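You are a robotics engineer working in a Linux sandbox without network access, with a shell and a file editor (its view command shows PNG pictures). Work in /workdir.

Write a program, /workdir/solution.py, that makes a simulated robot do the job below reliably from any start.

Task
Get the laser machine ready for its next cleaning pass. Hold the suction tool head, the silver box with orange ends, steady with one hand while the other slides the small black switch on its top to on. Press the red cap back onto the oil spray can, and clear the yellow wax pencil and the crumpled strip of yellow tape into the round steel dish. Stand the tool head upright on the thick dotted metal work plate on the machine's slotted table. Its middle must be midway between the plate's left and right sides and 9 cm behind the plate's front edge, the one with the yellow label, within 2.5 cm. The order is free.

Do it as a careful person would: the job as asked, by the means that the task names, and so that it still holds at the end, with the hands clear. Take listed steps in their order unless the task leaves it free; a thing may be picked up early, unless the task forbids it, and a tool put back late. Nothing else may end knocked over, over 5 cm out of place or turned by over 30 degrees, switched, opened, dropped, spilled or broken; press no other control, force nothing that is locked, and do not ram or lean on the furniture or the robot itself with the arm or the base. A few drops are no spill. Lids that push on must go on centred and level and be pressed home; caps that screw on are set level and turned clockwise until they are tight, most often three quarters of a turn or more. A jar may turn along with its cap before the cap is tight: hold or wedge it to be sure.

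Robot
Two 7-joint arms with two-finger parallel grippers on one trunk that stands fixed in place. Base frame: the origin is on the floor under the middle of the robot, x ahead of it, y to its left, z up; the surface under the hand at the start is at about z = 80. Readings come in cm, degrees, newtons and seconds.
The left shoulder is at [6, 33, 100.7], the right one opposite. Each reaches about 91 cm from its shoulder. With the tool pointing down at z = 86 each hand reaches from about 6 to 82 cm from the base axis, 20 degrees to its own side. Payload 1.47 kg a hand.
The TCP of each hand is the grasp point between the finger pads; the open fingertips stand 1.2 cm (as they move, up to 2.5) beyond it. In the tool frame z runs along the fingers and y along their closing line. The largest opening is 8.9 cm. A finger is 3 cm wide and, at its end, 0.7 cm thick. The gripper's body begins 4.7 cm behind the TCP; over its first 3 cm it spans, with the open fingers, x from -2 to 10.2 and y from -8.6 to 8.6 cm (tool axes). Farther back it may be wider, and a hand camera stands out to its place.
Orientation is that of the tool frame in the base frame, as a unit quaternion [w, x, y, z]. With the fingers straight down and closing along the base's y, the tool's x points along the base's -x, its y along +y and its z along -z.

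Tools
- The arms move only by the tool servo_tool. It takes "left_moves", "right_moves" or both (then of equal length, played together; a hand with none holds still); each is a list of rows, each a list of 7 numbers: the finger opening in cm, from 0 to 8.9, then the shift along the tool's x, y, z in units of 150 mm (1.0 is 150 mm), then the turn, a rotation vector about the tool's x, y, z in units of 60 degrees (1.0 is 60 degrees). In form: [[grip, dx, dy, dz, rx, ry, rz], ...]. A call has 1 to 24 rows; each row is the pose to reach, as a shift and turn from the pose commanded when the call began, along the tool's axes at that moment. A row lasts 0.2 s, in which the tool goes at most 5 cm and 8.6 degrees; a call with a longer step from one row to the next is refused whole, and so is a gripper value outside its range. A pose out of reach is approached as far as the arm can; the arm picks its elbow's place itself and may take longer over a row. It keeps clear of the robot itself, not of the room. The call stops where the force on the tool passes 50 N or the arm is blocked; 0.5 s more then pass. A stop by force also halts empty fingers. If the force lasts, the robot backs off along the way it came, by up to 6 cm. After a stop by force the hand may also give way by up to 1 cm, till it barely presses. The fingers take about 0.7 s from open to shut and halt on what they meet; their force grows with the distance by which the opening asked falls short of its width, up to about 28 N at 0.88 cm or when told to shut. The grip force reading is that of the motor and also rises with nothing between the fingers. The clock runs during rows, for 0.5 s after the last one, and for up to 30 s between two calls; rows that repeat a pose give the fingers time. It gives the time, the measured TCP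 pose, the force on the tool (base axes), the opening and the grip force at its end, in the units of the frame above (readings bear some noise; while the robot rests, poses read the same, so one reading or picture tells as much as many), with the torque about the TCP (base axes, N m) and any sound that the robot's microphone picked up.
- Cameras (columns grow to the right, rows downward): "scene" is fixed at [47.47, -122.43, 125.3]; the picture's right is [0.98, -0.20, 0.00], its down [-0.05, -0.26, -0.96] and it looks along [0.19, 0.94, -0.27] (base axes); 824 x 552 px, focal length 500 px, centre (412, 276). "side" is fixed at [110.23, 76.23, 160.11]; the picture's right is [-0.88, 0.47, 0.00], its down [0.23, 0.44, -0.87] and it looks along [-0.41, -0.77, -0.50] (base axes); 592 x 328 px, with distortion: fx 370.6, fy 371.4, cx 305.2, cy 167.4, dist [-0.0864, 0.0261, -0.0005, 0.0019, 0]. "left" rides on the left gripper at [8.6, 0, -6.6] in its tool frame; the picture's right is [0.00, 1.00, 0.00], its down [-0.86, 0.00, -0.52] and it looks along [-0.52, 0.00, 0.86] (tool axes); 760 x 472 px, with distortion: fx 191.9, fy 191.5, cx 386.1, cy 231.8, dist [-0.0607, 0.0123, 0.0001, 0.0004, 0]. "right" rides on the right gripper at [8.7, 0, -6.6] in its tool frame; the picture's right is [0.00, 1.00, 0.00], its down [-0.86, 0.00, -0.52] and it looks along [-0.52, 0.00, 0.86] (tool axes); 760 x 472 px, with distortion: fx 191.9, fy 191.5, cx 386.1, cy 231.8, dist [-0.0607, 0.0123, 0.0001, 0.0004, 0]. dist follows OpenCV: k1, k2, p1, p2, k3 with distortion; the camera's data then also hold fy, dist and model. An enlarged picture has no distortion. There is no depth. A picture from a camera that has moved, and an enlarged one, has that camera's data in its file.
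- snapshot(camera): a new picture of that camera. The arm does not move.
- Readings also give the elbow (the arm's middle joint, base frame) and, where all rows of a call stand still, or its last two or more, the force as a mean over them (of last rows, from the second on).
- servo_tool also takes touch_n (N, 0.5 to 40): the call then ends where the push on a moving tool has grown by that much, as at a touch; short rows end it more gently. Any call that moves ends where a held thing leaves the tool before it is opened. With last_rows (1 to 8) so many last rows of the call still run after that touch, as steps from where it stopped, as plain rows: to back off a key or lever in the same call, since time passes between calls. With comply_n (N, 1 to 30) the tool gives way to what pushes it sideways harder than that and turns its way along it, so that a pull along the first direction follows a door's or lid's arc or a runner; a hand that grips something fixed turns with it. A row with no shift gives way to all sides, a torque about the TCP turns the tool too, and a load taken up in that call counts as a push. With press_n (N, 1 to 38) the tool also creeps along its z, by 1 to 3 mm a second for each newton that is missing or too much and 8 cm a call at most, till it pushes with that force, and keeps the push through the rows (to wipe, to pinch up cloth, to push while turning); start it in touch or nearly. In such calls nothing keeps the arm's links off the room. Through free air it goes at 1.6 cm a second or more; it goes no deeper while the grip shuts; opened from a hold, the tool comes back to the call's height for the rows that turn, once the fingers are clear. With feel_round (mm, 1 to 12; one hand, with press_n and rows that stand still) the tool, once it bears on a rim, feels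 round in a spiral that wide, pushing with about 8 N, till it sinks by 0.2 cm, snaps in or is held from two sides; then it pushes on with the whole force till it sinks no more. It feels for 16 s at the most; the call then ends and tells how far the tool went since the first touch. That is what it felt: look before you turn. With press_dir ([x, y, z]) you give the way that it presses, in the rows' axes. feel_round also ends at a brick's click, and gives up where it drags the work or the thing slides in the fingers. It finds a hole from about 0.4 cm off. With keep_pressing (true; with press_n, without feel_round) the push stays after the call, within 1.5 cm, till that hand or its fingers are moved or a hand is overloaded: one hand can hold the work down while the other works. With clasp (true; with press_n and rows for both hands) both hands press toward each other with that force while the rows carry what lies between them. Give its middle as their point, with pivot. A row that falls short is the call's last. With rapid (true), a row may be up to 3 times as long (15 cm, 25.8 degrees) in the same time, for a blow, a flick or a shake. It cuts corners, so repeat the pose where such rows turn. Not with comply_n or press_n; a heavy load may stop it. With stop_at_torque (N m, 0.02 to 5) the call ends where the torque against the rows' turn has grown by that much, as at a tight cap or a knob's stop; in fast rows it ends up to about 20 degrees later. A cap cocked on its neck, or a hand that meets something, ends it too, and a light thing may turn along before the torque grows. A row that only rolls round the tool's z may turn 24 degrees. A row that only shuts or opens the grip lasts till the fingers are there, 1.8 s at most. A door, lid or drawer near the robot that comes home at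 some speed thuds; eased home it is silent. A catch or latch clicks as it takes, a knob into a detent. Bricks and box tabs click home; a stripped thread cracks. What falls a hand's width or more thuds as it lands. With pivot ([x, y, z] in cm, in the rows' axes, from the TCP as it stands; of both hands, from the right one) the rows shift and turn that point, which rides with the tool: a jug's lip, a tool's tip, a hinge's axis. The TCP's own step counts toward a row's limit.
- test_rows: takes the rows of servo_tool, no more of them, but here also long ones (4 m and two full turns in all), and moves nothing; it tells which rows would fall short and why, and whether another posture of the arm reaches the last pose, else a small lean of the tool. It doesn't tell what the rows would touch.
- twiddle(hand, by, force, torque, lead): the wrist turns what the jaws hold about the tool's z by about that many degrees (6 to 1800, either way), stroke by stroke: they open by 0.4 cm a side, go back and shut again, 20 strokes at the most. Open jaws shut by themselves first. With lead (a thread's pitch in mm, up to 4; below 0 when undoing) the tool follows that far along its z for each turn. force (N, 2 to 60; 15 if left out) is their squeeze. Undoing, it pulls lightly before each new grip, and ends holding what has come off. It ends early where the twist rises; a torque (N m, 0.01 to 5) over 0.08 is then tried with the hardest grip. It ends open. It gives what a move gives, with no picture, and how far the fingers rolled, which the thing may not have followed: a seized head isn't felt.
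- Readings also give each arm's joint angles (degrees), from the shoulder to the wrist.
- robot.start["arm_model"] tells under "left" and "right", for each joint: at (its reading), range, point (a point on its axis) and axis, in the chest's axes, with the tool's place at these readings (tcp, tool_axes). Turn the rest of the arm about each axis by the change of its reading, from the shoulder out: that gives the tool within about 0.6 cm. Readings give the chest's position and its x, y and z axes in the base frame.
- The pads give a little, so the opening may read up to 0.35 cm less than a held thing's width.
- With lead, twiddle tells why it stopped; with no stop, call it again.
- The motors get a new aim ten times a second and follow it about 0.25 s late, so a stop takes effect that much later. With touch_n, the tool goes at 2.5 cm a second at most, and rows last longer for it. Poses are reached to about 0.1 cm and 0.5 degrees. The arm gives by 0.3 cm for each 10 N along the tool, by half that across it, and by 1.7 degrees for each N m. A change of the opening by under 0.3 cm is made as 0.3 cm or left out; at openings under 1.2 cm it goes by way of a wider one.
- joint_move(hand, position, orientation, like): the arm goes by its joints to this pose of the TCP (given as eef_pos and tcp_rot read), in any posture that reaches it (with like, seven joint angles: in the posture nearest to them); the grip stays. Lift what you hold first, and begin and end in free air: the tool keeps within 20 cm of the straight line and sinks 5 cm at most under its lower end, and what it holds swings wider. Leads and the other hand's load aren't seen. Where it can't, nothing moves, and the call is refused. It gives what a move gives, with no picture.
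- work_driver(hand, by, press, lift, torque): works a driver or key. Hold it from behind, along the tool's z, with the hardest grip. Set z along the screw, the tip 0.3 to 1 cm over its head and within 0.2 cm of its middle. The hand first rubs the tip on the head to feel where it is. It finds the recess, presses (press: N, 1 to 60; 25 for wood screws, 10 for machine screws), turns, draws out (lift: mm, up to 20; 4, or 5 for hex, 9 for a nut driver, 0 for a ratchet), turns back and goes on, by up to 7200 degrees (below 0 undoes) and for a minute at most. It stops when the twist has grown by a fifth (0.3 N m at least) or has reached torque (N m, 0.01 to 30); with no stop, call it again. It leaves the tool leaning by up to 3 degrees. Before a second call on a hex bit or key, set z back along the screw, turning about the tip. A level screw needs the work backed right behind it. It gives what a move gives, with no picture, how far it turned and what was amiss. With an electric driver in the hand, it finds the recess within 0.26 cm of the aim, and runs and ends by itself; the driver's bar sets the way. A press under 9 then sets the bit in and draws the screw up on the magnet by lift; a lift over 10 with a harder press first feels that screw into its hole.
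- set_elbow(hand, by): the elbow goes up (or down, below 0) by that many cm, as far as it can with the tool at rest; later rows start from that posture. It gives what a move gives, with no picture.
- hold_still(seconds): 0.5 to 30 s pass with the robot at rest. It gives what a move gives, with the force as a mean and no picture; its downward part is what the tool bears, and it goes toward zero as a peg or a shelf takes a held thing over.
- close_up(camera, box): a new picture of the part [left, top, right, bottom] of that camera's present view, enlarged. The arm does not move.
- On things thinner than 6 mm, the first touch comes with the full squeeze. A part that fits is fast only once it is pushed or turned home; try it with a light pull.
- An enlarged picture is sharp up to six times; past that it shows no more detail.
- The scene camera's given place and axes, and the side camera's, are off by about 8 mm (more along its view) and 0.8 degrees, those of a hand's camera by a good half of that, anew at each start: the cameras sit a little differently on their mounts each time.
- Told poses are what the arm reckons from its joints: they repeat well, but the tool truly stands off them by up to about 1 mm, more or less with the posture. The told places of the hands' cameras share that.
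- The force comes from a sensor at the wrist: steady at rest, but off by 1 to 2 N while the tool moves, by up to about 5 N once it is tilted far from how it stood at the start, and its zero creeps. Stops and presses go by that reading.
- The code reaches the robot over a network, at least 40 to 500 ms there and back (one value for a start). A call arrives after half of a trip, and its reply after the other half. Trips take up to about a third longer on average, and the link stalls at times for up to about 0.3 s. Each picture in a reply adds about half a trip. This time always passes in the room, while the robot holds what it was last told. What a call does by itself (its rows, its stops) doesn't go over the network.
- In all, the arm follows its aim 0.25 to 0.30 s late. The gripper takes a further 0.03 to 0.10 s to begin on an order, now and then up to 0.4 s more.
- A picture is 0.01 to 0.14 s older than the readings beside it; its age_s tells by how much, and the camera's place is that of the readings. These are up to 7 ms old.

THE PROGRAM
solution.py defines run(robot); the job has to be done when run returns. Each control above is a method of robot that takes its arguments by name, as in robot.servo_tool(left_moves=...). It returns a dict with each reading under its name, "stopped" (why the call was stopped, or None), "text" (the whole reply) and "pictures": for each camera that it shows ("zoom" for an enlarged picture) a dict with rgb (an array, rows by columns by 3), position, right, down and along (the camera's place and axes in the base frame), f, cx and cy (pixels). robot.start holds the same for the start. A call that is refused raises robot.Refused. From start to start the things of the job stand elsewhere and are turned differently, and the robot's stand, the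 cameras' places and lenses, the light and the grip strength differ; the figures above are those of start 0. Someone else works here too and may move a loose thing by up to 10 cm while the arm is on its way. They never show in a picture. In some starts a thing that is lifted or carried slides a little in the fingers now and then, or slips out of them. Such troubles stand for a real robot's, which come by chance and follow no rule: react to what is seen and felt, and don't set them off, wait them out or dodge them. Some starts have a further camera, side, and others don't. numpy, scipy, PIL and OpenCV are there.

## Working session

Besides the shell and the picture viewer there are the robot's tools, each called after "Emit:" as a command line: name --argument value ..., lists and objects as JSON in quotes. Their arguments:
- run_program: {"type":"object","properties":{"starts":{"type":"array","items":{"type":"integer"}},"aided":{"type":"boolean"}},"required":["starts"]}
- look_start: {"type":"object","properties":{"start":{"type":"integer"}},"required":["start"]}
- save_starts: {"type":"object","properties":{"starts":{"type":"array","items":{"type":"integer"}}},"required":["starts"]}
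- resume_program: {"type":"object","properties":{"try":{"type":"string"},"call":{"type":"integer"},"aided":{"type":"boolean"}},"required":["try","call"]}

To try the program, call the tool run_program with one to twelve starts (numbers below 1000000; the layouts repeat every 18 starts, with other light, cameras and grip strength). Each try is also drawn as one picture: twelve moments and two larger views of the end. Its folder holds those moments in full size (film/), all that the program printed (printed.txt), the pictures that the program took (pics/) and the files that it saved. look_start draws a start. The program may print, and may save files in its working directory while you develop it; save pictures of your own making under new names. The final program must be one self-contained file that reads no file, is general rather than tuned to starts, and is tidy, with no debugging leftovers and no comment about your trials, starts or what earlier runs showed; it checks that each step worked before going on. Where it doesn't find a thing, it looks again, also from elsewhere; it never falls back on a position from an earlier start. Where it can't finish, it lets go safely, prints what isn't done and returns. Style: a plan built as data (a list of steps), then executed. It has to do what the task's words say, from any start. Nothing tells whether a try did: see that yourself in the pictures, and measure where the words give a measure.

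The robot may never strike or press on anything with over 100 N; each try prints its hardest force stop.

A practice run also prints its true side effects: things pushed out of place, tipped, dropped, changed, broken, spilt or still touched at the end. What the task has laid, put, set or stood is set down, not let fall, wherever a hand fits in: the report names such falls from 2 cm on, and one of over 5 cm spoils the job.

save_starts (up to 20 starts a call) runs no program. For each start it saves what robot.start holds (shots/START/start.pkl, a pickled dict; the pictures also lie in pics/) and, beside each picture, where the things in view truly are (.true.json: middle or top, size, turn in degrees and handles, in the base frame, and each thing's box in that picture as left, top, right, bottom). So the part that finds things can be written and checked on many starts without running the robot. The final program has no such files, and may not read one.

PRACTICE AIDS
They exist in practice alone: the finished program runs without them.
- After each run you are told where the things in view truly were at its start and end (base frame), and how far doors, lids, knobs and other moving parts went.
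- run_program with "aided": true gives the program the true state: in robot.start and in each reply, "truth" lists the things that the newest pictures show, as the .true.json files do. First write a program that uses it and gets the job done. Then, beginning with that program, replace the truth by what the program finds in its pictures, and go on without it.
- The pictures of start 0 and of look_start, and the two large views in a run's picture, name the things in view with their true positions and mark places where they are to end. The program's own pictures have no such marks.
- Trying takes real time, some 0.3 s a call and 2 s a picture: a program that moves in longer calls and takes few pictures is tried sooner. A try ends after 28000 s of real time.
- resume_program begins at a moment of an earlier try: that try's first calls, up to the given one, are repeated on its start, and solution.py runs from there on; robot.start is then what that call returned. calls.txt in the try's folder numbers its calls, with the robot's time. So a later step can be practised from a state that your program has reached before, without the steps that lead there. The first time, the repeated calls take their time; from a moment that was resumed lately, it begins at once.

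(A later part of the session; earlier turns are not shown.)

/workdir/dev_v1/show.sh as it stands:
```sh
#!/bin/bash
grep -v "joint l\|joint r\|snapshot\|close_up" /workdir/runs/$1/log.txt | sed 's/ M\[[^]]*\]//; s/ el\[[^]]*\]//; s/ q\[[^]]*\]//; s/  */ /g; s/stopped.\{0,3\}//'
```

```bash
cd /workdir; cat dev/p5_job.py; cat dev/trace_run.py dev/sol_drop.py dev/show.sh dev/rv.py
```

```text
# ---------------------------------------------------------------- the job

# Where the left hand looks from (x, y, height, heading, lean); the right one mirrors it.
OUTLOOKS = [(44, 18, 34, -115, 15), (42, 8, 32, -45, 50), (55, 20, 34, 0, 65),
            (40, 25, 34, 0, 25), (36, 42, 36, 60, 25)]


class Job:
    """The robot's two hands at work on the scene."""

    def __init__(self, robot):
        self.hands = [Hand(robot, name) for name in ("left", "right")]
        self.first_pictures = dict(robot.start["pictures"])
        self.scene, self.surveys = Scene(), 0
        self.refused, self.origins, self.achieved = [], {}, set()

    # ---- getting about

    def other(self, hand):
        return self.hands[hand is self.hands[0]]

    def other_balls(self, hand):
        """The room of the other arm: where it is if it holds something, else where it rests."""
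        other = self.other(hand)
        return other.balls(None if other in self.origins else other.rest)

    def rank(self, options, scene=None, posture=None):
        fresh = [option for option in options
                 if not any(hand is option.hand and max(pose.gap(option.poses[-1])) < 2
                            for hand, pose in self.refused)]
        return rank(scene or self.scene, fresh, self.other_balls, self.hands, posture)

    def stand_clear(self, hand):
        """Draws the hand out of the machine and up to travel height."""
        beyond = hand.pose.pos[0] - (self.scene.front - 18)
        if beyond > 6:
            if hand.pose.pos[2] < TRAVEL_HEIGHT - 3:
                hand.servo(hand.pose.backed(6), 2.0)
            out = hand.pose.shifted((-beyond, 0, 0))
            hand.servo(out.at_height(max(out.pos[2], TRAVEL_HEIGHT)), 3.5)
        if hand.pose.pos[2] < TRAVEL_HEIGHT - 3:
            hand.servo(hand.pose.shifted(6 * UP), 2.0)
            hand.servo(overhead(hand, hand.pose), 3.5)

    def swing(self, hand, posture):
        """Takes the arm to a posture, directly or by way of its raised or resting one."""
        if np.abs(posture - hand.posture).max() < 0.05:
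            return
        self.stand_clear(hand)
        for stops in ([posture], [hand.raised, posture], [hand.rest, posture]):
            steps = np.vstack([np.linspace(a, b, 14)[1:]
                               for a, b in zip([hand.posture, *stops], stops)])
            balls = np.vstack([hand.balls(step) for step in steps])
            if min(*self.scene.room(balls), distance_between(balls, self.other(hand).balls())) > 1:
                for stop in stops:
                    hand.swing(stop)
                return
        raise Trouble(f"the {hand.name} arm finds no free way")

    def park(self, hand):
        self.swing(hand, hand.rest)

    def begin(self, ways, name):
        """Goes to the start of the best of the ranked ways to a thing that the arm can follow."""
        for option, track in ways:
            hand = option.hand
            if self.other(hand) not in self.origins:
                self.park(self.other(hand))
            self.refused.append((hand, option.poses[-1]))
            if hand not in self.origins:
                self.swing(hand, track[0])
            if hand.can_follow(option.poses):
                self.refused.pop()
                return option
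        self.scene.poses.pop(name, None)
        raise Trouble(f"no hand has a free way to the {name}")

    def recover(self):
        """Sets down what is held where it was taken, and brings the hands clear."""
        for hand in sorted(self.hands, key=lambda hand: hand in self.origins):
            origin = self.origins.pop(hand, None)
            if origin and hand.holds() and hand.pose.gap(origin)[0] > 1:
                height = max(hand.pose.pos[2], origin.pos[2]) + 3
                hand.servo(hand.pose.at_height(height), 2.0)
                hand.servo(origin.at_height(height), 3.0)
                hand.feel(origin.shifted(-2 * UP), 4)
            if origin:
                hand.grip(OPEN if hand.pose.pos[2] > BENCH + 8 else min(hand.width + 2, OPEN))
            self.stand_clear(hand)

    # ---- looking

    def survey(self):
        """Looks round with both hands, from new places each time, for all that is not located."""
        scene, clouds = self.scene, []
        shift = np.array([-4 * (self.surveys % 2), 7 * (self.surveys % 3), 0])
        self.surveys += 1
        scene.views = []
        for hand in self.hands:
            first = self.first_pictures.pop(hand.name, None)
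            views = [View(first, hand.mount)] if first else []
            self.park(self.other(hand))
            for *place, heading, lean in OUTLOOKS:
                pose = tool_pose((place + shift) * (1, hand.side, 1) + BENCH * UP,
                                 heading * hand.side, lean)
                self.swing(hand, hand.posture_for(pose))
                hand.grip(OPEN)
                views.append(hand.snapshot())
            hand.mount, cloud = calibrate(views)
            scene.views += views
            clouds.append(cloud)
        for name, kind in KINDS.items():
            if name not in scene.poses:
                score, pose = scene.find(name)
                if score > kind.least / 3:
                    scene.poses[name] = pose
            for view in scene.views:
                view.layers.clear()
        if self.surveys == 1:
            scene.keep_clutter(np.vstack(clouds))

    def need(self, *names):
        if any(name not in self.scene.poses for name in names):
            self.survey()
        for name in names:
            if name not in self.scene.poses:
                raise Trouble(f"the {name} is not to be seen")

    def look(self, hand, name, leniency=1.0):
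        """Finds a thing again near its last place; gives the view that it was measured in."""
        kind, last, view = KINDS[name], self.scene.poses.pop(name), hand.snapshot()
        model = kind.shape if stands(last) else kind.fallen
        found = self.scene.not_taken(name, locate(model, [view], last, (12, 12, kind.turns)))
        score, pose = best_of((score - 0.02 * last.gap(pose)[0], pose) for score, pose in found)
        if kind.enlarge and stands(last):
            view = hand.close_up(view, pose.point(model.strokes[:, 0]))
            score, pose = polish(model, [view], pose, 0.2, kind.turns > 0)
        if score * leniency < kind.least:
            raise Trouble(f"the {name} is not where it was")
        self.scene.poses[name] = pose
        return view

    def has_moved(self, name, planned):
        distance, angle = planned.gap(self.scene.poses[name])
        return distance > 2 or angle > 10

    def approach(self, option, name):
        """Closes in on a thing, looking at each stop; gives the grasp for where it is now."""
        hand, planned = option.hand, self.scene.poses[name]
        hand.grip(option.opening)
        for pose in option.poses[1:3]:
            hand.move(self.scene.poses[name] @ planned.inverse() @ pose)
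            self.look(hand, name, 1.0 if stands(planned) else 1.5)
            if self.has_moved(name, planned):
                raise Trouble(f"the {name} has moved")
        return self.scene.poses[name] @ planned.inverse() @ option.poses[3]

    def grasp(self, hand, name, opening, widths):
        self.origins[hand] = hand.pose
        hand.grip(opening)
        if not widths[0] < hand.width < widths[1]:
            raise Trouble(f"the fingers did not close on the {name}")

    def take_up(self, hand, name):
        """From here on the thing is in the hand, not in the scene; gives its pose in the hand."""
        return hand.pose.inverse() @ self.scene.poses.pop(name)

    def carry(self, hand, name, poses, step=3.5):
        for pose in poses:
            hand.move(pose, step)
            if not hand.holds():
                raise Trouble(f"the {name} has left the fingers")

    def release(self, hand, name, opening, place):
        if not hand.holds():
            raise Trouble(f"the {name} has left the fingers")
        hand.grip(opening)
        del self.origins[hand]
        self.scene.poses[name] = place

    # ---- the tool head

    def take_stub(self, option):
        hand, grasp = option.hand, self.approach(option, "head")
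        seen = self.scene.poses["head"]
        if hand.feel(grasp, 4, 0.5):
            if stands(seen) or hand.pose.gap(grasp)[0] > 1.6:
                raise Trouble("the hand met something on its way to the head")
            hand.move(hand.pose.backed(0.2))
        if stands(seen):
            self.look(hand, "head", 2.0)
            if self.has_moved("head", seen):
                raise Trouble("the head has moved")
            self.scene.poses["head"] = seen
        self.grasp(hand, "head", STUB_SQUEEZE, (STUB_WIDTH - 0.5, STUB_WIDTH + 0.7))

    def plumb(self, hand, axis, tare):
        """Lifts the head till it hangs free, and turns it about its long axis till it is straight."""
        for attempt in range(6):
            weight, *torque = hand.load - tare
            lean = torque @ axis / HEAD_TORQUE
            if weight > 0.7 * HEAD_WEIGHT and abs(lean) < 5:
                return
            if weight <= 0.7 * HEAD_WEIGHT:
                self.carry(hand, "head", [hand.pose.shifted(1.5 * UP)])
            elif attempt:
                turn = Rotation.from_rotvec(np.clip(1.2 * lean, -15, 15) * axis, degrees=True)
                self.carry(hand, "head", [hand.pose @ Pose(np.zeros(3), turn.as_matrix())])
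            hand.pause()
        raise Trouble("the head does not hang straight")

    def carry_head(self, ways, goal):
        option = self.begin(ways, "head")
        hand, (grasp, *way, down, _) = option.hand, option.poses[3:]
        hand.pause()
        tare = hand.load
        self.take_stub(option)
        standing, held = stands(self.scene.poses["head"]), self.take_up(hand, "head")
        if not standing:
            held = down.inverse() @ goal
        error, down = hand.pose.pos - grasp.pos, goal @ held.inverse()
        self.carry(hand, "head", [pose.shifted(error) for pose in way[:-1]], 3.5 if standing else 1.2)
        over = down.at_height(way[-1].pos[2])
        distance = hand.pose.gap(over)[0]
        if distance > 12:
            self.carry(hand, "head", [over.toward(hand.pose, 8 / distance)], 2.5)
        self.carry(hand, "head", [over], 1.5)
        self.plumb(hand, held.axes[:, 1], tare)
        if hand.pose.pos[2] > down.pos[2] + 6:
            self.carry(hand, "head", [hand.pose.at_height(down.pos[2] + 4)], 2.0)
        if not hand.feel(Pose(down.pos - 1.5 * UP, hand.pose.axes), 12, 0.4):
            raise Trouble("the head does not come to rest")
        self.release(hand, "head", OPEN, goal)
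        hand.move(down.backed(12), 2.0)
        self.look(hand, "head")

    def ways_with_head(self, plan):
        """What the plan offers; a head that is fallen or badly placed first goes to a good spot."""
        standing = stands(self.scene.poses["head"])
        ways = plan(self.scene) if standing else []
        if not ways:
            moves = carry_options if standing else righting_options
            for spot in islice(head_spots(self.scene), 25):
                carries = self.rank(moves(self.scene, self.hands, spot))
                if carries and len(plan(self.scene.supposing(head=spot))) > 2:
                    self.carry_head(carries, spot)
                    return plan(self.scene)
        return ways

    def holds(self, scene):
        """Grasps on the stub that leave the other hand a way to the switch."""
        holder = max(self.hands, key=lambda hand: scene.poses["head"].local(hand.shoulder)[1])
        return [(option, track) for option, track in self.rank(hold_options(scene, holder), scene)[:4]
                if rank(scene, push_options(scene, self.other(holder)),
                        lambda _: holder.balls(track[-1]), self.hands)]

    def slider_travel(self, hand):
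        """Looks at the head; tells how far its slider stands from the off position."""
        view, head = self.look(hand, "head"), self.scene.poses["head"]
        travels = np.arange(-0.4, SWITCH_TRAVEL + 0.4, 0.03)
        pos = head.point(SWITCH - travels[:, None] * (0, 1, 0))
        return travels[match(SLIDER, [view], pos, head.axes, 1.0).argmax()]

    def switch_on(self):
        self.need("head", "plate")
        hold = self.begin(self.ways_with_head(self.holds), "head")
        self.take_stub(hold)
        holder, planned = hold.hand, self.scene.poses["head"]
        push = self.begin(self.rank(push_options(self.scene, self.other(holder))), "head")
        hand = push.hand
        hand.move(push.poses[1])
        hand.grip(0.0)
        if self.slider_travel(hand) < 0.7 * SWITCH_TRAVEL:
            head = self.scene.poses["head"]
            beside = head @ planned.inverse() @ push.poses[2]
            hand.move(beside.shifted(2 * UP))
            touched = hand.feel(beside.shifted(-0.8 * UP), 2, 0.2)
            if not touched or hand.pose.pos[2] > beside.pos[2] + 0.4:
                raise Trouble("the fingers did not land beside the switch")
            beside = beside.at_height(hand.pose.pos[2] + 0.25)
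            hand.move(beside)
            hand.feel(beside.shifted(-2.2 * head.axes[:, 1]), 7, 0.15)
            hand.move(beside)
            hand.move(push.poses[1])
        if self.slider_travel(hand) < 0.7 * SWITCH_TRAVEL:
            raise Trouble("the slider has not gone over")
        self.achieved.add("switch")
        self.park(hand)
        self.release(holder, "head", OPEN, self.scene.poses["head"])
        holder.move(hold.poses[1], 2.0)

    def stand_head(self):
        self.need("head", "plate")
        if "switch" not in self.achieved:
            raise Trouble("its switch is not on yet")

        def goal(scene):
            head, plate = scene.poses["head"], scene.poses["plate"]
            return plate @ upright((GOAL_DEPTH, 0, 0), 180 * (abs(wrap(head.turn - plate.turn)) > 90))

        self.carry_head(self.ways_with_head(lambda scene: self.rank(
            carry_options(scene, self.hands, goal(scene)), scene)), goal(self.scene))
        if self.scene.poses["head"].gap(goal(self.scene))[0] > GOAL_SLACK:
            raise Trouble("the head stands off its place")
        self.achieved.add("head")

    # ---- the pencil and the tape

    def clear_away(self, name):
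        self.need(name, "dish")
        scene = self.scene
        picks = pick_options(scene, self.hands, name, scene.poses["dish"].pos)
        option = self.begin(self.rank(picks), name)
        hand, grasp = option.hand, self.approach(option, name)
        hand.move(grasp.shifted(2.5 * UP))
        if hand.feel(grasp.shifted(-0.8 * UP), 2, 0.25):
            if hand.pose.pos[2] > grasp.pos[2] + 0.6:
                raise Trouble(f"the fingers did not land beside the {name}")
            hand.move(hand.pose.shifted(0.15 * UP))
        self.grasp(hand, name, 0.0, (0.4, 2.6))
        held = self.take_up(hand, name)
        held = Pose(held.pos * (1, 0, 1), held.axes)
        for _ in range(3):
            planned = scene.poses["dish"]
            ways = self.rank(laying_options(scene, hand, held), posture=hand.posture)
            option = self.begin(ways, "dish")
            self.carry(hand, name, option.poses[1:3])
            self.look(hand, "dish")
            if not self.has_moved("dish", planned):
                break
        middle = scene.poses["dish"] @ planned.inverse() @ option.poses[3] @ held
        for shift in (0, 1, -1):
            place = middle @ upright((shift, 0, 0))
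            down = place @ held.inverse()
            self.carry(hand, name, [down.shifted(3.6 * UP)])
            if hand.feel(down.shifted(-1.2 * UP), 2, 0.3) and hand.pose.pos[2] < down.pos[2] + 1.9:
                break
        else:
            raise Trouble(f"the {name} does not get down into the dish")
        hand.move(hand.pose.shifted(0.1 * UP))
        self.release(hand, name, hand.width + 0.9, place.shifted(0.3 * UP))
        hand.move(hand.pose.shifted(12 * UP), 2.0)
        self.look(hand, name, 1.3)
        self.look(hand, "dish", 1.3)
        if norm(scene.poses[name].pos - scene.poses["dish"].pos - (DISH_FLOOR + 0.6) * UP) > 3:
            raise Trouble(f"the {name} does not lie in the dish")
        self.achieved.add(name)

    # ---- the cap

    def held_cap(self, hand, held):
        guess, wide = hand.pose @ held, hand.snapshot()
        score, cap = locate_held_cap(hand.close_up(wide, guess.point(AROUND_CAP)), guess)
        if score < 0.5:
            raise Trouble("the cap does not sit well in the fingers")
        return hand.pose.inverse() @ cap

    def put_cap_on(self):
        self.need("cap", "can")
        scene = self.scene
        offset = scene.poses["cap"].pos - scene.poses["can"].pos - CAP_SEAT * UP
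        sits = abs(offset[2]) < 1 and norm(offset) < 11
        if sits:
            scene.poses["can"] = scene.poses["can"].shifted(offset * (1, 1, 0))
        picks = pick_options(scene, self.hands, "cap", scene.poses["can"].pos)
        option = self.begin(self.rank(picks), "cap")
        hand = option.hand
        if sits:
            hand.move(option.poses[1])
        else:
            self.set_cap(hand, self.approach(option, "cap"))
        self.look(hand, "cap")
        self.press_cap(hand)

    def set_cap(self, hand, grasp):
        scene = self.scene
        if hand.feel(grasp, 3, 0.5):
            raise Trouble("the fingers met something on their way to the cap")
        self.grasp(hand, "cap", CAP_SQUEEZE, (5.7, 6.9))
        held = grasp.inverse() @ upright(scene.poses.pop("cap").pos, grasp.heading)
        for _ in range(3):
            planned = scene.poses["can"]
            ways = self.rank(capping_options(scene, hand, held), posture=hand.posture)
            option = self.begin(ways, "can")
            self.carry(hand, "cap", option.poses[1:3])
            self.look(hand, "can")
            if not self.has_moved("can", planned):
                break
        seat = scene.poses["can"] @ planned.inverse() @ option.poses[4] @ held
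        self.carry(hand, "cap", [(seat @ held.inverse()).at_height(hand.pose.pos[2])], 2.0)
        down = seat @ self.held_cap(hand, held).inverse()
        self.carry(hand, "cap", [down.at_height(hand.pose.pos[2])])
        if not hand.feel(down.shifted(-1.0 * UP), 3, 0.25) or hand.pose.pos[2] > down.pos[2] + 1.2:
            raise Trouble("the cap does not slip over the can")
        hand.feel(hand.pose.shifted(-1.5 * UP), 10, 0.1)
        self.release(hand, "cap", 7.5, upright(seat.pos))
        hand.move(hand.pose.shifted(12 * UP), 2.0)

    def press_cap(self, hand):
        """Pushes on the cap's middle with shut fingers; a snap and its height tell that it is home."""
        top = tool_pose(self.scene.poses["cap"].pos + (CAP_HEIGHT + tip_reach(0)) * UP,
                        hand.pose.heading)
        hand.grip(0.0)
        hand.move(top.shifted(1.2 * UP))
        hand.feel(top.shifted(-1.6 * UP), 32, 0.1)
        hand.servo(top.shifted(1.8 * UP), 1.0)
        home = hand.feel(top.shifted(-1.0 * UP), 2, 0.1) and abs(hand.pose.pos[2] - top.pos[2]) < 0.3
        hand.move(top.shifted(8 * UP))
        if not home or not any("snap" in hand.sounds for hand in self.hands):
            raise Trouble("the cap has not gone home")
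        self.achieved.add("cap")

    # ---- the end

    def clear_hands(self):
        for hand in self.hands:
            self.park(hand)
        self.achieved.add("hands")


Step = namedtuple("Step", "result what act tries")
WORK = [
    Step("switch", "switch the tool head on", Job.switch_on, 4),
    Step("cap", "press the cap onto the can", Job.put_cap_on, 6),
    *(Step(name, f"clear the {name} (pencil or tape) into the dish",
           partial(Job.clear_away, name=name), 5) for name in STRIPS),
    Step("head", "stand the tool head on the work plate", Job.stand_head, 8),
]
FINISH = Step("hands", "bring the hands clear", Job.clear_hands, 2)
PLAN = [*WORK, *WORK, FINISH]  # what was blocked in the first round may be free in the second


def carry_out(step, job, errors):
    for _ in range(step.tries):
        if step.result in job.achieved:
            return
        try:
            step.act(job)
        except errors as trouble:
            print(f"Trying to {step.what}: {trouble}")
            try:
                job.recover()
            except errors as further:
                print(f"Trying to let go safely: {further}")


def run(robot):
    job = Job(robot)
    for step in PLAN:
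        carry_out(step, job, (Trouble, robot.Refused))
    undone = [step.what for step in (*WORK, FINISH) if step.result not in job.achieved]
    print("Not done: " + "; ".join(undone) if undone else "All done.")
"""Development wrapper: runs dev/prog.py and logs what it does."""
import sys,time,traceback,pickle; sys.path.insert(0,'/workdir/dev')
import numpy as np, prog
np.set_printoptions(precision=2,suppress=True,linewidth=250)
class Spy:
    def __init__(s,r,log): s.r=r; s.log=log; s.start=r.start; s.Refused=r.Refused; s.n=0; s.last={}; s.pics=[]; s.npic=0
    def __getattr__(s,k):
        fn=getattr(s.r,k)
        def call(**kw):
            s.n+=1
            try: rep=fn(**kw)
            except s.r.Refused as e: s.log(f'#{s.n} {k} REFUSED {e}'); raise
            h=kw.get('hand') or kw.get('camera') or ('left' if 'left_moves' in kw else 'right' if 'right_moves' in kw else s.h); s.h=h
            if k=='test_rows': s.log(f'#{s.n} test {h} '+rep['text'][:200].replace('\n',' ')); return rep
            if k in('snapshot','close_up'):
                p=list(rep['pictures'].values())[0]; s.npic+=1
                T={t['name'].split()[-1]:(t['centre'],t.get('yaw'),t.get('tilt'),t.get('handles')) for t in rep.get('truth',[]) if 'laser' not in t['name'] and t['centre'][2]<125}
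                for a,(c,yaw,tilt,_) in T.items():
                    if a in('head','can','pencil','tape','dish','lid'):
                        if a in s.last and (np.linalg.norm(np.subtract(c,s.last[a][0]))>0.9 or abs((tilt or 0)-(s.last[a][2] or 0))>4): s.log(f'   TRUTH {a} {c} yaw {yaw} tilt {tilt}')
                        s.last[a]=(c,yaw,tilt)
                s.pics.append(dict(p,cam=h,n=s.n,truth=T,kind=k)); s.log(f'#{s.n} {k} {h} pic{len(s.pics)-1}'); return rep
            g=lambda w: np.array(rep[f'{h}_{w}'])
            heard=[l for l in rep['text'].split('\n') if l.startswith('heard')]+([repr(rep.get('heard'))] if 'heard' in rep else [])
            o={a:b for a,b in kw.items() if a in('touch_n','press_n','comply_n')}
            s.log(f"#{s.n} t{rep['time_s']:.0f} {k[:5]} {h[0]} {o or ''} p{g('eef_pos')} F{g('force')} M{g('moment')} w{g('grip_width')} gf{g('grip_force')} el{g('elbow').round()} q{g('joint angles').round().astype(int)} {heard or ''} {(rep['stopped'] or '')[:110]}")
            return rep
        return call
def run(robot,done=(),drop=None,poses={}):
    '''done: steps taken as done; drop(job,hand,name,poses,n) may let the thing fall.'''
    if 'arm_model' not in robot.start: robot.start.update(arm_model=pickle.load(open('/workdir/shots/0/start.pkl','rb'))['arm_model'],pictures={})
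    f=open('log.txt','w'); t0=time.time()
    def log(*a): print(*a,file=f,flush=True)
    spy=Spy(robot,log)
    def P(p): return 'None' if p is None else f'{p.pos} {prog.wrap(p.turn):.1f}'+(f' tilt {p.tilt:.1f} z{p.axes[:,2]}' if p.tilt>.5 else '')
    def wrapf(obj,name,fmt):
        old=getattr(obj,name); old=getattr(old,'orig',old)
        def new(*a,**k):
            r=old(*a,**k)
            m=fmt(r,*a,**k)
            if m: log('   >',name,m)
            return r
        new.orig=old; setattr(obj,name,new)
    names={id(k.shape):n for n,k in prog.KINDS.items()}
    names[id(prog.WHOLE_HEAD)]='whole'; B=prog.best_of
    wrapf(prog,'locate',lambda r,m,v,*a:f'{names[id(m)]} n{len(v)} {B(r)[0]:.2f} {P(B(r)[1])}')
    wrapf(prog,'settle',lambda r,m,v,*a:f'{names[id(m)]} n{len(v)} {B(r)[0]:.2f} {P(B(r)[1])}')
    wrapf(prog,'hunt',lambda r,m,v,p:f'{names[id(m)]} pts{len(p)} {B(r)[0]:.2f} {P(B(r)[1])}')
    wrapf(prog.Scene,'find',lambda r,s,n:f'{n} {r[0]:.2f} {P(r[1])}')
    wrapf(prog,'polish',lambda r,m,v,g,step,t:f'{names[id(m)]} zoom {r[0]:.2f} {P(r[1])}' if step<0.25 else '')
    wrapf(prog,'calibrate',lambda r,v:f'{r[0][:3]} {np.degrees(r[0][3:])} n{len(r[1])}')
    wrapf(prog,'locate_held_cap',lambda r,v,g:f'{r[0]:.2f} {P(r[1])} shift {g.local(r[1].pos)}')
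    wrapf(prog.Job,'slider_travel',lambda r,*a:f'{r:.2f}')
    wrapf(prog.Job,'begin',lambda r,j,w,n:f'{r.hand.name} of {len(w)} lean {np.degrees(np.arccos(np.clip(-r.poses[-1].axes[2,2],-1,1))):.0f} '+' '.join(str(p.pos.round()) for p in r.poses)+f' hd {prog.wrap(prog.bearing(r.poses[-1].axes[:,1])+90):.0f}')
    J=prog.Job
    if not hasattr(J,'init0'): J.init0,J.carry0,J.plumb0=J.__init__,J.carry,J.plumb
    count={}
    def init(s,r): J.init0(s,r); s.achieved|=set(done); s.scene.poses.update(poses)
    def carry(s,hand,name,poses,step=3.5):
        count[name]=count.get(name,0)+1
        at=drop and drop(s,hand,name,poses,count[name])
        if at is not None:
            J.carry0(s,hand,name,at,step); o=hand.opening; log('INJECT DROP',name)
            hand.grip(min(8.9,hand.width+2)); hand.pause(); hand.grip(o); raise prog.Trouble('test drop')
        J.carry0(s,hand,name,poses,step)
    def plumb(s,hand,axis,tare):
        log('   > plumb in',round((hand.load-tare)[1:]@axis/prog.HEAD_TORQUE,1),(hand.load-tare)[0].round(1)); J.plumb0(s,hand,axis,tare); log('   > plumb out',round((hand.load-tare)[1:]@axis/prog.HEAD_TORQUE,1))
    J.__init__,J.carry,J.plumb=init,carry,plumb
    def pr(*a): print(*a); log('PRINT',*a)
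    prog.print=pr
    try: prog.run(spy)
    except Exception: log(traceback.format_exc()); print(traceback.format_exc()[-600:])
    log('real',round(time.time()-t0),'cpu',round(time.process_time()))
    pickle.dump(spy.pics,open('pics.pkl','wb'))
import sys; sys.path.insert(0,'/workdir/dev')
import prog, trace_run, numpy as np
def run(robot):
    rng=np.random.default_rng(int(robot.start['pictures']['left']['rgb'].sum())+SEED)
    u=rng.uniform(); state={'done':False}
    old=getattr(prog.pick_options,'orig',prog.pick_options)
    def picks(scene,hands,name,target):
        for o in old(scene,hands,name,target):
            yield o._replace(cost=o.cost-9) if name=='cap' and o.poses[3].tilt<160 and LEAN else o
    picks.orig=old; prog.pick_options=picks
    def drop(job,hand,name,poses,n):
        if name!='head' or state['done'] or poses[-1].pos[2]<110 or poses[-1].pos[0]-hand.pose.pos[0]<3: return None
        # x of the head's middle at which it is let go: from the present one to 6 cm past the plate's front
        state.setdefault("x",job.scene.front+LO+u*(HI-LO))
        if poses[-1].pos[0]<state['x']: return None
        state['done']=True; print('drop at',round(state['x']-job.scene.front,1))
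        return [hand.pose.toward(poses[-1],(state['x']-hand.pose.pos[0])/(poses[-1].pos[0]-hand.pose.pos[0]))]
    trace_run.run(robot,done=DONE,drop=drop)
#!/bin/bash
grep -v "joint l\|joint r\|snapshot\|close_up\|calibrate" /workdir/runs/$1/log.txt | sed 's/ el\[[^]]*\]//; s/ q\[[^]]*\]//; s/  */ /g; s/stopped in row//; s/; the commanded.*//; s/the force on the tool changed by as much as was asked/touch/; s/(\(left\|right\) hand)//; s/servo //; s/{.touch_n.: \([0-9]*\)}/T\1/' | cut -c1-200
"""Views of a run with its mounts."""
import sys,pickle,re; sys.path.insert(0,'/workdir/dev')
from prog import *
np.set_printoptions(precision=2,suppress=True,linewidth=200)
def load(run):
    P=pickle.load(open(f'/workdir/runs/{run}/pics.pkl','rb')); L=open(f'/workdir/runs/{run}/log.txt').read()
    ms=re.findall(r'calibrate \[([^]]*)\] \[([^]]*)\]',L)
    M={h:np.r_[np.array(a.split(),float),np.radians(np.array(b.split(),float))] for h,(a,b) in zip(('left','right'),ms)}
    for p in P: p['view']=View(p,M[p['cam']])
    return P
def rect(v,plane,reach,ppc=20,grid=2):
    g=np.stack(np.meshgrid(np.arange(-reach[0],reach[0],1/ppc),np.arange(reach[1],-reach[1],-1/ppc),[0.]),-1)[:,:,0]
    im=cv2.remap(v.rgb,v.project(plane.point(g)),None,cv2.INTER_CUBIC)
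    o=im.copy(); 
    for k in range(-20,21,grid):
        x=int((k+reach[0])*ppc); y=int((reach[1]-k)*ppc); c=(0,255,0) if k==0 else (0,200,255)
        cv2.line(o,(x,0),(x,o.shape[0]),c,1); cv2.line(o,(0,y),(o.shape[1],y),c,1)
    return cv2.addWeighted(im,.7,o,.3,0)
```

```bash
cd /workdir; ls runs | tail -20; bash dev/show.sh 029_start5 | grep -n "PRINT\|INJECT\|find\|begin\|TRUTH\|hunt\|settle" | head -80
```

```text
025_start29
025_start3
025_start9
026_start3
027_start0
027_start10
028_start30
028_start31
028_start32
028_start33
028_start34
028_start35
029_start0
029_start1
029_start10
029_start11
029_start2
029_start5
029_start7
029_start8
2: > find plate 0.70 [ 75.27 -30.77 94. ] -2.8
4: > find can 0.26 [38.83 18.1 80. ] 0.0
6: > find dish 0.40 [33.3 -8.03 80. ] 0.0
9: > settle whole n12 0.62 [ 60.46 -41.65 79.91] -0.4 tilt 1.0 z[-0. 0.02 1. ]
10: > hunt whole pts1435 0.62 [ 60.41 -41.55 79.91] -0.7 tilt 0.7 z[-0. 0.01 1. ]
11: > find head 0.71 [ 60.37 -41.17 80. ] 0.1
13: > settle cap n12 0.81 [26.89 17.33 80.03] 3.2 tilt 1.5 z[ 0.01 -0.02 1. ]
14: > hunt cap pts1459 0.82 [26.96 17.31 79.98] -85.6 tilt 0.9 z[-0.01 -0.01 1. ]
15: > find cap 0.81 [26.9 17.23 80. ] 0.0
16: > hunt second strip pts1600 0.99 [ 17.48 -26.85 80.48] -88.4 tilt 175.0 z[-0.09 0. -1. ]
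17: > find first strip 0.99 [ 17.48 -26.85 80.4 ] 91.6
18: > hunt second strip pts902 0.94 [ 42.65 -39.91 80.06] -147.8 tilt 160.7 z[ 0.16 -0.29 -0.94]
19: > find second strip 0.94 [ 42.65 -39.91 80.4 ] 31.9
21: > begin right of 8 lean 55 [ 52. -36. 111.] [ 52. -36. 107.] [ 55. -36. 102.] [ 61. -36. 97.] [ 61. -36. 113.] [ 85. -26. 113.] [ 85. -26. 111.] [ 75. -25. 118.] hd -3
34:PRINT Trying to stand the tool head on the work plate: the right hand did not arrive:  5 : the held thing left the tool
38: > settle whole n10 0.61 [ 60.08 -41.23 79.91] -1.8 tilt 1.1 z[ 0.02 -0. 1. ]
39: > hunt whole pts1368 0.61 [ 60.03 -41.16 79.89] -2.2 tilt 1.2 z[ 0.02 -0. 1. ]
40: > find head 0.70 [ 60.43 -41.23 80. ] -1.3
42: > begin right of 8 lean 55 [ 52. -35. 111.] [ 52. -35. 107.] [ 55. -36. 102.] [ 61. -36. 97.] [ 61. -36. 114.] [ 85. -26. 114.] [ 85. -26. 111.] [ 75. -25. 118.] hd -3
56:PRINT Trying to stand the tool head on the work plate: the right hand did not arrive:  4 : the held thing left the tool
59: TRUTH head [59.9, -35.4, 84.3] yaw -80.0 tilt 70
62: > settle whole n10 0.15 [55.46 -3.44 80.4 ] -172.6 tilt 5.8 z[-0.1 -0.03 0.99]
63: > hunt whole pts750 0.67 [ 49.79 -36.89 83.53] 7.3 tilt 73.5 z[0.94 0.18 0.28]
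64: > find head 0.67 [ 49.79 -36.89 83.53] 7.3 tilt 73.5 z[0.94 0.18 0.28]
65:PRINT Trying to stand the tool head on the work plate: no hand has a free way to the head
68: > settle whole n10 0.15 [53.83 -6.75 80.37] 179.7 tilt 2.3 z[-0.04 0.02 1. ]
69: > hunt whole pts968 0.81 [ 50.94 -36.86 80.85] 10.3 tilt 70.5 z[0.93 0.17 0.33]
70: > find head 0.81 [ 50.94 -36.86 80.85] 10.3 tilt 70.5 z[0.93 0.17 0.33]
72: > begin right of 8 lean 60 [ 65. -28. 111.] [ 65. -28. 99.] [ 65. -28. 93.] [ 65. -28. 86.] [ 63. -29. 91.] [ 59. -30. 94.] [ 54. -31. 96.] [ 49. -31. 97.] [ 49. -31. 100.] [ 49. -6. 100.] [49. -6. 9
97: TRUTH head [48.4, -12.3, 89.7] yaw -86.0 tilt 0
103: > begin right of 8 lean 55 [ 38. -8. 111.] [ 38. -8. 107.] [ 42. -8. 102.] [47. -7. 97.] [ 47. -7. 113.] [ 85. -26. 113.] [ 85. -26. 111.] [ 75. -25. 118.] hd -3
117:PRINT Trying to stand the tool head on the work plate: the right hand did not arrive:  12 : the held thing left the tool
120: TRUTH head [72.1, -20.0, 91.5] yaw -88.0 tilt 27
123: > settle whole n10 0.72 [ 68.8 -22.3 82.03] 1.7 tilt 22.5 z[0.31 0.22 0.92]
124: > hunt whole pts1113 0.80 [ 68.42 -22.31 82.82] 1.1 tilt 26.7 z[0.38 0.25 0.89]
125: > find head 0.80 [ 68.42 -22.31 82.82] 1.1 tilt 26.7 z[0.38 0.25 0.89]
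127: > begin right of 8 lean 30 [ 71. -13. 112.] [ 71. -13. 109.] [ 73. -13. 103.] [ 75. -13. 96.] [ 73. -14. 97.] [ 72. -15. 98.] [ 70. -16. 99.] [ 68. -17. 100.] [ 68. -17. 102.] [ 58. -18. 102.] [ 58. 
136:PRINT Trying to stand the tool head on the work plate: the fingers did not close on the head
141: > begin right of 8 lean 60 [ 68. -13. 111.] [ 68. -13. 107.] [ 71. -13. 102.] [ 75. -13. 96.] [ 73. -14. 97.] [ 72. -15. 98.] [ 70. -16. 99.] [ 68. -17. 100.] [ 68. -17. 102.] [ 58. -18. 102.] [ 58. 
150:PRINT Trying to stand the tool head on the work plate: the fingers did not close on the head
155: > begin right of 8 lean 60 [ 68. -13. 111.] [ 68. -13. 107.] [ 71. -13. 102.] [ 74. -13. 96.] [ 73. -14. 97.] [ 71. -15. 98.] [ 70. -16. 99.] [ 68. -17. 100.] [ 68. -17. 102.] [ 58. -18. 102.] [ 58. 
164:PRINT Trying to stand the tool head on the work plate: the fingers did not close on the head
169: > begin right of 8 lean 30 [ 72. -13. 112.] [ 72. -13. 109.] [ 73. -13. 103.] [ 75. -13. 96.] [ 73. -13. 97.] [ 72. -14. 98.] [ 70. -15. 99.] [ 69. -17. 100.] [ 69. -17. 102.] [ 58. -18. 102.] [ 58. 
178:PRINT Trying to stand the tool head on the work plate: the fingers did not close on the head
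183: > begin right of 8 lean 30 [ 72. -13. 112.] [ 72. -13. 109.] [ 73. -13. 103.] [ 75. -13. 96.] [ 73. -13. 97.] [ 72. -14. 98.] [ 70. -15. 99.] [ 69. -17. 100.] [ 69. -17. 102.] [ 58. -18. 102.] [ 58. 
192:PRINT Trying to stand the tool head on the work plate: the fingers did not close on the head
197: > begin right of 8 lean 60 [ 68. -12. 111.] [ 68. -12. 107.] [ 71. -12. 102.] [ 75. -12. 96.] [ 73. -13. 97.] [ 72. -14. 98.] [ 70. -15. 99.] [ 68. -16. 100.] [ 68. -16. 102.] [ 58. -14. 102.] [ 58. 
206:PRINT Trying to stand the tool head on the work plate: the fingers did not close on the head
211: > begin right of 8 lean 30 [ 72. -12. 112.] [ 72. -12. 109.] [ 73. -12. 103.] [ 75. -12. 96.] [ 74. -13. 97.] [ 72. -14. 98.] [ 70. -15. 99.] [ 69. -16. 100.] [ 69. -16. 102.] [ 58. -14. 102.] [ 58. 
220:PRINT Trying to stand the tool head on the work plate: the fingers did not close on the head
225: > begin right of 8 lean 60 [ 68. -12. 111.] [ 68. -12. 107.] [ 71. -12. 102.] [ 74. -12. 96.] [ 73. -13. 97.] [ 71. -14. 98.] [ 70. -15. 99.] [ 68. -16. 100.] [ 68. -16. 102.] [ 58. -14. 102.] [ 58. 
234:PRINT Trying to stand the tool head on the work plate: the fingers did not close on the head
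239: > begin right of 8 lean 30 [ 72. -12. 112.] [ 72. -12. 109.] [ 73. -12. 103.] [ 75. -12. 96.] [ 74. -13. 97.] [ 72. -14. 98.] [ 70. -15. 99.] [ 69. -16. 100.] [ 69. -16. 102.] [ 58. -14. 102.] [ 58. 
248:PRINT Trying to stand the tool head on the work plate: the fingers did not close on the head
253: > begin right of 8 lean 60 [ 68. -12. 111.] [ 68. -12. 107.] [ 71. -12. 102.] [ 75. -12. 96.] [ 73. -13. 97.] [ 72. -14. 98.] [ 70. -15. 99.] [ 68. -16. 100.] [ 68. -16. 102.] [ 58. -14. 102.] [ 58. 
262:PRINT Trying to stand the tool head on the work plate: the fingers did not close on the head
267: > begin right of 8 lean 30 [ 72. -12. 112.] [ 72. -12. 109.] [ 73. -12. 103.] [ 75. -12. 96.] [ 74. -13. 97.] [ 72. -14. 98.] [ 70. -15. 99.] [ 69. -16. 100.] [ 69. -16. 102.] [ 58. -14. 102.] [ 58. 
276:PRINT Trying to stand the tool head on the work plate: the fingers did not close on the head
281: > begin right of 8 lean 60 [ 68. -12. 111.] [ 68. -12. 107.] [ 71. -12. 102.] [ 75. -12. 96.] [ 73. -13. 97.] [ 72. -14. 98.] [ 70. -15. 99.] [ 68. -16. 100.] [ 68. -16. 102.] [ 58. -14. 102.] [ 58. 
290:PRINT Trying to stand the tool head on the work plate: the fingers did not close on the head
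294:PRINT Not done: stand the tool head on the work plate
```

```bash
cd /workdir; bash dev/show.sh 029_start5 | sed -n '100,152p'; ls runs/029_start5 runs/029_start5/film; grep -n "begin" runs/029_start5/log.txt | sed -n 4,6p
```

```text
#174 t350 r p[ 39.09 -5.91 108.61] F[ 0.2 0.5 -0.6] M[-0.01 0.02 -0.01] w8.87 gf0.0 
#175 t351 r p[ 39.05 -5.89 111.61] F[ 0.1 -0.1 -0.8] M[ 0.04 -0.01 0.06] w8.87 gf0.0 
#178 test right every row is in reach
 > begin right of 8 lean 55 [ 38. -8. 111.] [ 38. -8. 107.] [ 42. -8. 102.] [47. -7. 97.] [ 47. -7. 113.] [ 85. -26. 113.] [ 85. -26. 111.] [ 75. -25. 118.] hd -3
#179 t357 hold_ r p[ 38.41 -8.36 111.01] F[ 0.2 0.6 -0.5] M[-0.01 0.05 -0.01] w8.87 gf0.0 
#180 t358 r p[ 38.48 -8.42 106.68] F[ 0.2 0.2 -0.3] M[0.02 0.05 0.04] w8.87 gf0.2 
 > locate head n1 1.56 [ 48.47 -12.29 80. ] 4.7
 > polish head zoom 1.42 [ 48.56 -12.29 80. ] 6.0
#183 t361 r p[ 42.82 -7.16 102.25] F[ 0.3 0.6 -0.5] M[-0.02 0.04 -0.02] w8.87 gf0.1 
 > locate head n1 1.46 [ 48.32 -12.29 80. ] 4.4
 > polish head zoom 1.44 [ 48.34 -12.31 80. ] 4.2
#186 t366 r T4 p[48.01 -6.79 96.63] F[ 0.3 0.5 -0.5] M[-0.01 0.04 0. ] w8.87 gf0.1 
 > locate head n1 0.92 [ 48.38 -12.34 80. ] 4.2
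 > polish head zoom 0.92 [ 48.33 -12.34 80. ] 4.0
#189 t368 r p[48. -6.75 96.62] F[-0.8 1. -0.4] M[-0.32 0.13 -0.38] w4.08 gf26.9 
#190 t371 r p[ 48.04 -6.72 113.54] F[ 0.2 0.4 -12.1] M[0.57 0.09 0.02] w4.08 gf26.3 
#191 t374 r p[ 71.99 -19.02 113.79] F[ 0.2 0.6 -0.4] M[-0.02 0.04 -0.02] w3.09 gf0.1 ['heard: thud', "'thud'"]  12 : the held thing left the tool
PRINT Trying to stand the tool head on the work plate: the right hand did not arrive:  12 : the held thing left the tool
#192 t377 r p[ 72.02 -19.14 113.6 ] F[ 0.2 0.7 -0.2] M[-0.03 0.08 -0.03] w8.84 gf0.1 
#193 t379 r p[ 57.22 -19.12 113.56] F[ 0.4 0.5 -0.3] M[-0.01 0.08 -0.01] w8.84 gf0.1 
 TRUTH head [72.1, -20.0, 91.5] yaw -88.0 tilt 27
 > locate head n10 0.39 [ 70.87 -20.57 80. ] -0.1
 > locate head n10 0.10 [65.47 9.6 94. ] 118.0
 > settle whole n10 0.72 [ 68.8 -22.3 82.03] 1.7 tilt 22.5 z[0.31 0.22 0.92]
 > hunt whole pts1113 0.80 [ 68.42 -22.31 82.82] 1.1 tilt 26.7 z[0.38 0.25 0.89]
 > find head 0.80 [ 68.42 -22.31 82.82] 1.1 tilt 26.7 z[0.38 0.25 0.89]
#224 test right every row is in reach
 > begin right of 8 lean 30 [ 71. -13. 112.] [ 71. -13. 109.] [ 73. -13. 103.] [ 75. -13. 96.] [ 73. -14. 97.] [ 72. -15. 98.] [ 70. -16. 99.] [ 68. -17. 100.] [ 68. -17. 102.] [ 58. -18. 102.] [ 58. 
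#225 t449 hold_ r p[ 71.4 -12.8 111.74] F[-0.1 0.6 -0.2] M[-0.06 0.02 -0.01] w8.84 gf0.0 
#226 t451 r p[ 71.4 -12.8 111.74] F[ 0. 0.4 -0.4] M[-0.03 0.02 0.01] w6.49 gf0.1 
#227 t452 r p[ 71.36 -12.81 108.8 ] F[ 0. 0.3 -0.6] M[-0.03 0.01 0.01] w6.43 gf0.1 
 > locate whole n1 0.92 [ 68.25 -22.44 82.82] 1.5 tilt 26.7 z[0.37 0.25 0.89]
#229 t454 r p[ 72.68 -12.99 102.95] F[-0.1 0.5 -0.5] M[-0.07 -0.01 0. ] w6.43 gf0.0 
 > locate whole n1 0.77 [ 68.25 -22.44 82.82] 0.5 tilt 26.7 z[0.38 0.24 0.89]
#231 t459 r T4 p[ 74.63 -12.9 96.24] F[ 0.2 0.1 -0.4] M[0. 0.04 0.02] w6.43 gf0.2 
#232 t460 r p[ 74.6 -12.98 96.21] F[ 0.8 -0.1 0.5] M[-1.13 0.27 0.26] w5.2 gf26.0 
PRINT Trying to stand the tool head on the work plate: the fingers did not close on the head
#233 t462 r p[ 74.65 -12.98 96.22] F[ 0.1 0.3 -0.5] M[-0.03 0.03 0.01] w8.87 gf0.2 
#234 t463 r p[ 73.12 -12.95 101.92] F[ 0. 0.9 -0.8] M[-0.11 0.02 -0.01] w8.84 gf0.0 
#235 t465 r p[ 55.68 -12.91 111.05] F[-0.1 0.2 0.1] M[-0.01 0.02 0.01] w8.87 gf0.1 
#238 test right every row is in reach
 > begin right of 8 lean 60 [ 68. -13. 111.] [ 68. -13. 107.] [ 71. -13. 102.] [ 75. -13. 96.] [ 73. -14. 97.] [ 72. -15. 98.] [ 70. -16. 99.] [ 68. -17. 100.] [ 68. -17. 102.] [ 58. -18. 102.] [ 58. 
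#239 t475 hold_ r p[ 68.22 -13. 111.02] F[ 0.4 0.4 -0.4] M[0.01 0.06 0. ] w8.87 gf0.2 
#240 t476 r p[ 68.22 -13. 111.01] F[ 0.3 0.4 -0.4] M[0.01 0.06 0. ] w6.49 gf0.1 
#241 t478 r p[ 68.13 -13.03 107.5 ] F[ 0. 0.4 -0.7] M[-0.02 0. 0.01] w6.49 gf0.0 
 > locate whole n1 0.87 [ 68.72 -22.28 82.82] 0.6 tilt 26.7 z[0.38 0.24 0.89]
#243 t480 r p[ 71.63 -12.91 102.23] F[ 0.1 0.9 -0.4] M[-0.09 0.03 -0.03] w6.49 gf0.1 
 > locate whole n1 0.81 [ 68.35 -22.38 82.82] 2.6 tilt 26.7 z[0.37 0.26 0.89]
#245 t484 r T4 p[ 74.47 -12.63 96.24] F[ 0.3 0.4 -0.5] M[-0.03 0.03 0.01] w6.49 gf0.2 
#246 t486 r p[ 74.52 -12.71 96.2 ] F[ 2.1 -1.3 0.1] M[-0.84 -0.03 0.23] w4.93 gf27.7 
PRINT Trying to stand the tool head on the work plate: the fingers did not close on the head
#247 t487 r p[ 74.5 -12.64 96.21] F[ 0.2 0.3 -0.6] M[-0.02 0.02 0.02] w8.87 gf0.1 
#248 t489 r p[ 71.49 -12.76 101.44] F[ 0.1 0.5 -0.4] M[-0.04 0.02 0. ] w8.87 gf0.0 
runs/029_start5:
calls.txt
film
film.png
log.txt
pics
pics.pkl
printed.txt
solution.py

runs/029_start5/film:
00_0s.png
01_24s.png
02_78s.png
03_104s.png
04_131s.png
05_184s.png
06_249s.png
07_334s.png
08_417s.png
09_528s.png
10_652s.png
11_769s.png
247:   > begin right of 8 lean 55 [ 38.  -8. 111.] [ 38.  -8. 107.] [ 42.  -8. 102.] [47. -7. 97.] [ 47.  -7. 113.] [ 85. -26. 113.] [ 85. -26. 111.] [ 75. -25. 118.] hd -3
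309:   > begin right of 8 lean 30 [ 71. -13. 112.] [ 71. -13. 109.] [ 73. -13. 103.] [ 75. -13.  96.] [ 73. -14.  97.] [ 72. -15.  98.] [ 70. -16.  99.] [ 68. -17. 100.] [ 68. -17. 102.] [ 58. -18. 102.] [ 58. -18.  97.] [ 52. -18. 107.] hd -3
327:   > begin right of 8 lean 60 [ 68. -13. 111.] [ 68. -13. 107.] [ 71. -13. 102.] [ 75. -13.  96.] [ 73. -14.  97.] [ 72. -15.  98.] [ 70. -16.  99.] [ 68. -17. 100.] [ 68. -17. 102.] [ 58. -18. 102.] [ 58. -18.  97.] [ 48. -18. 103.] hd 177
```

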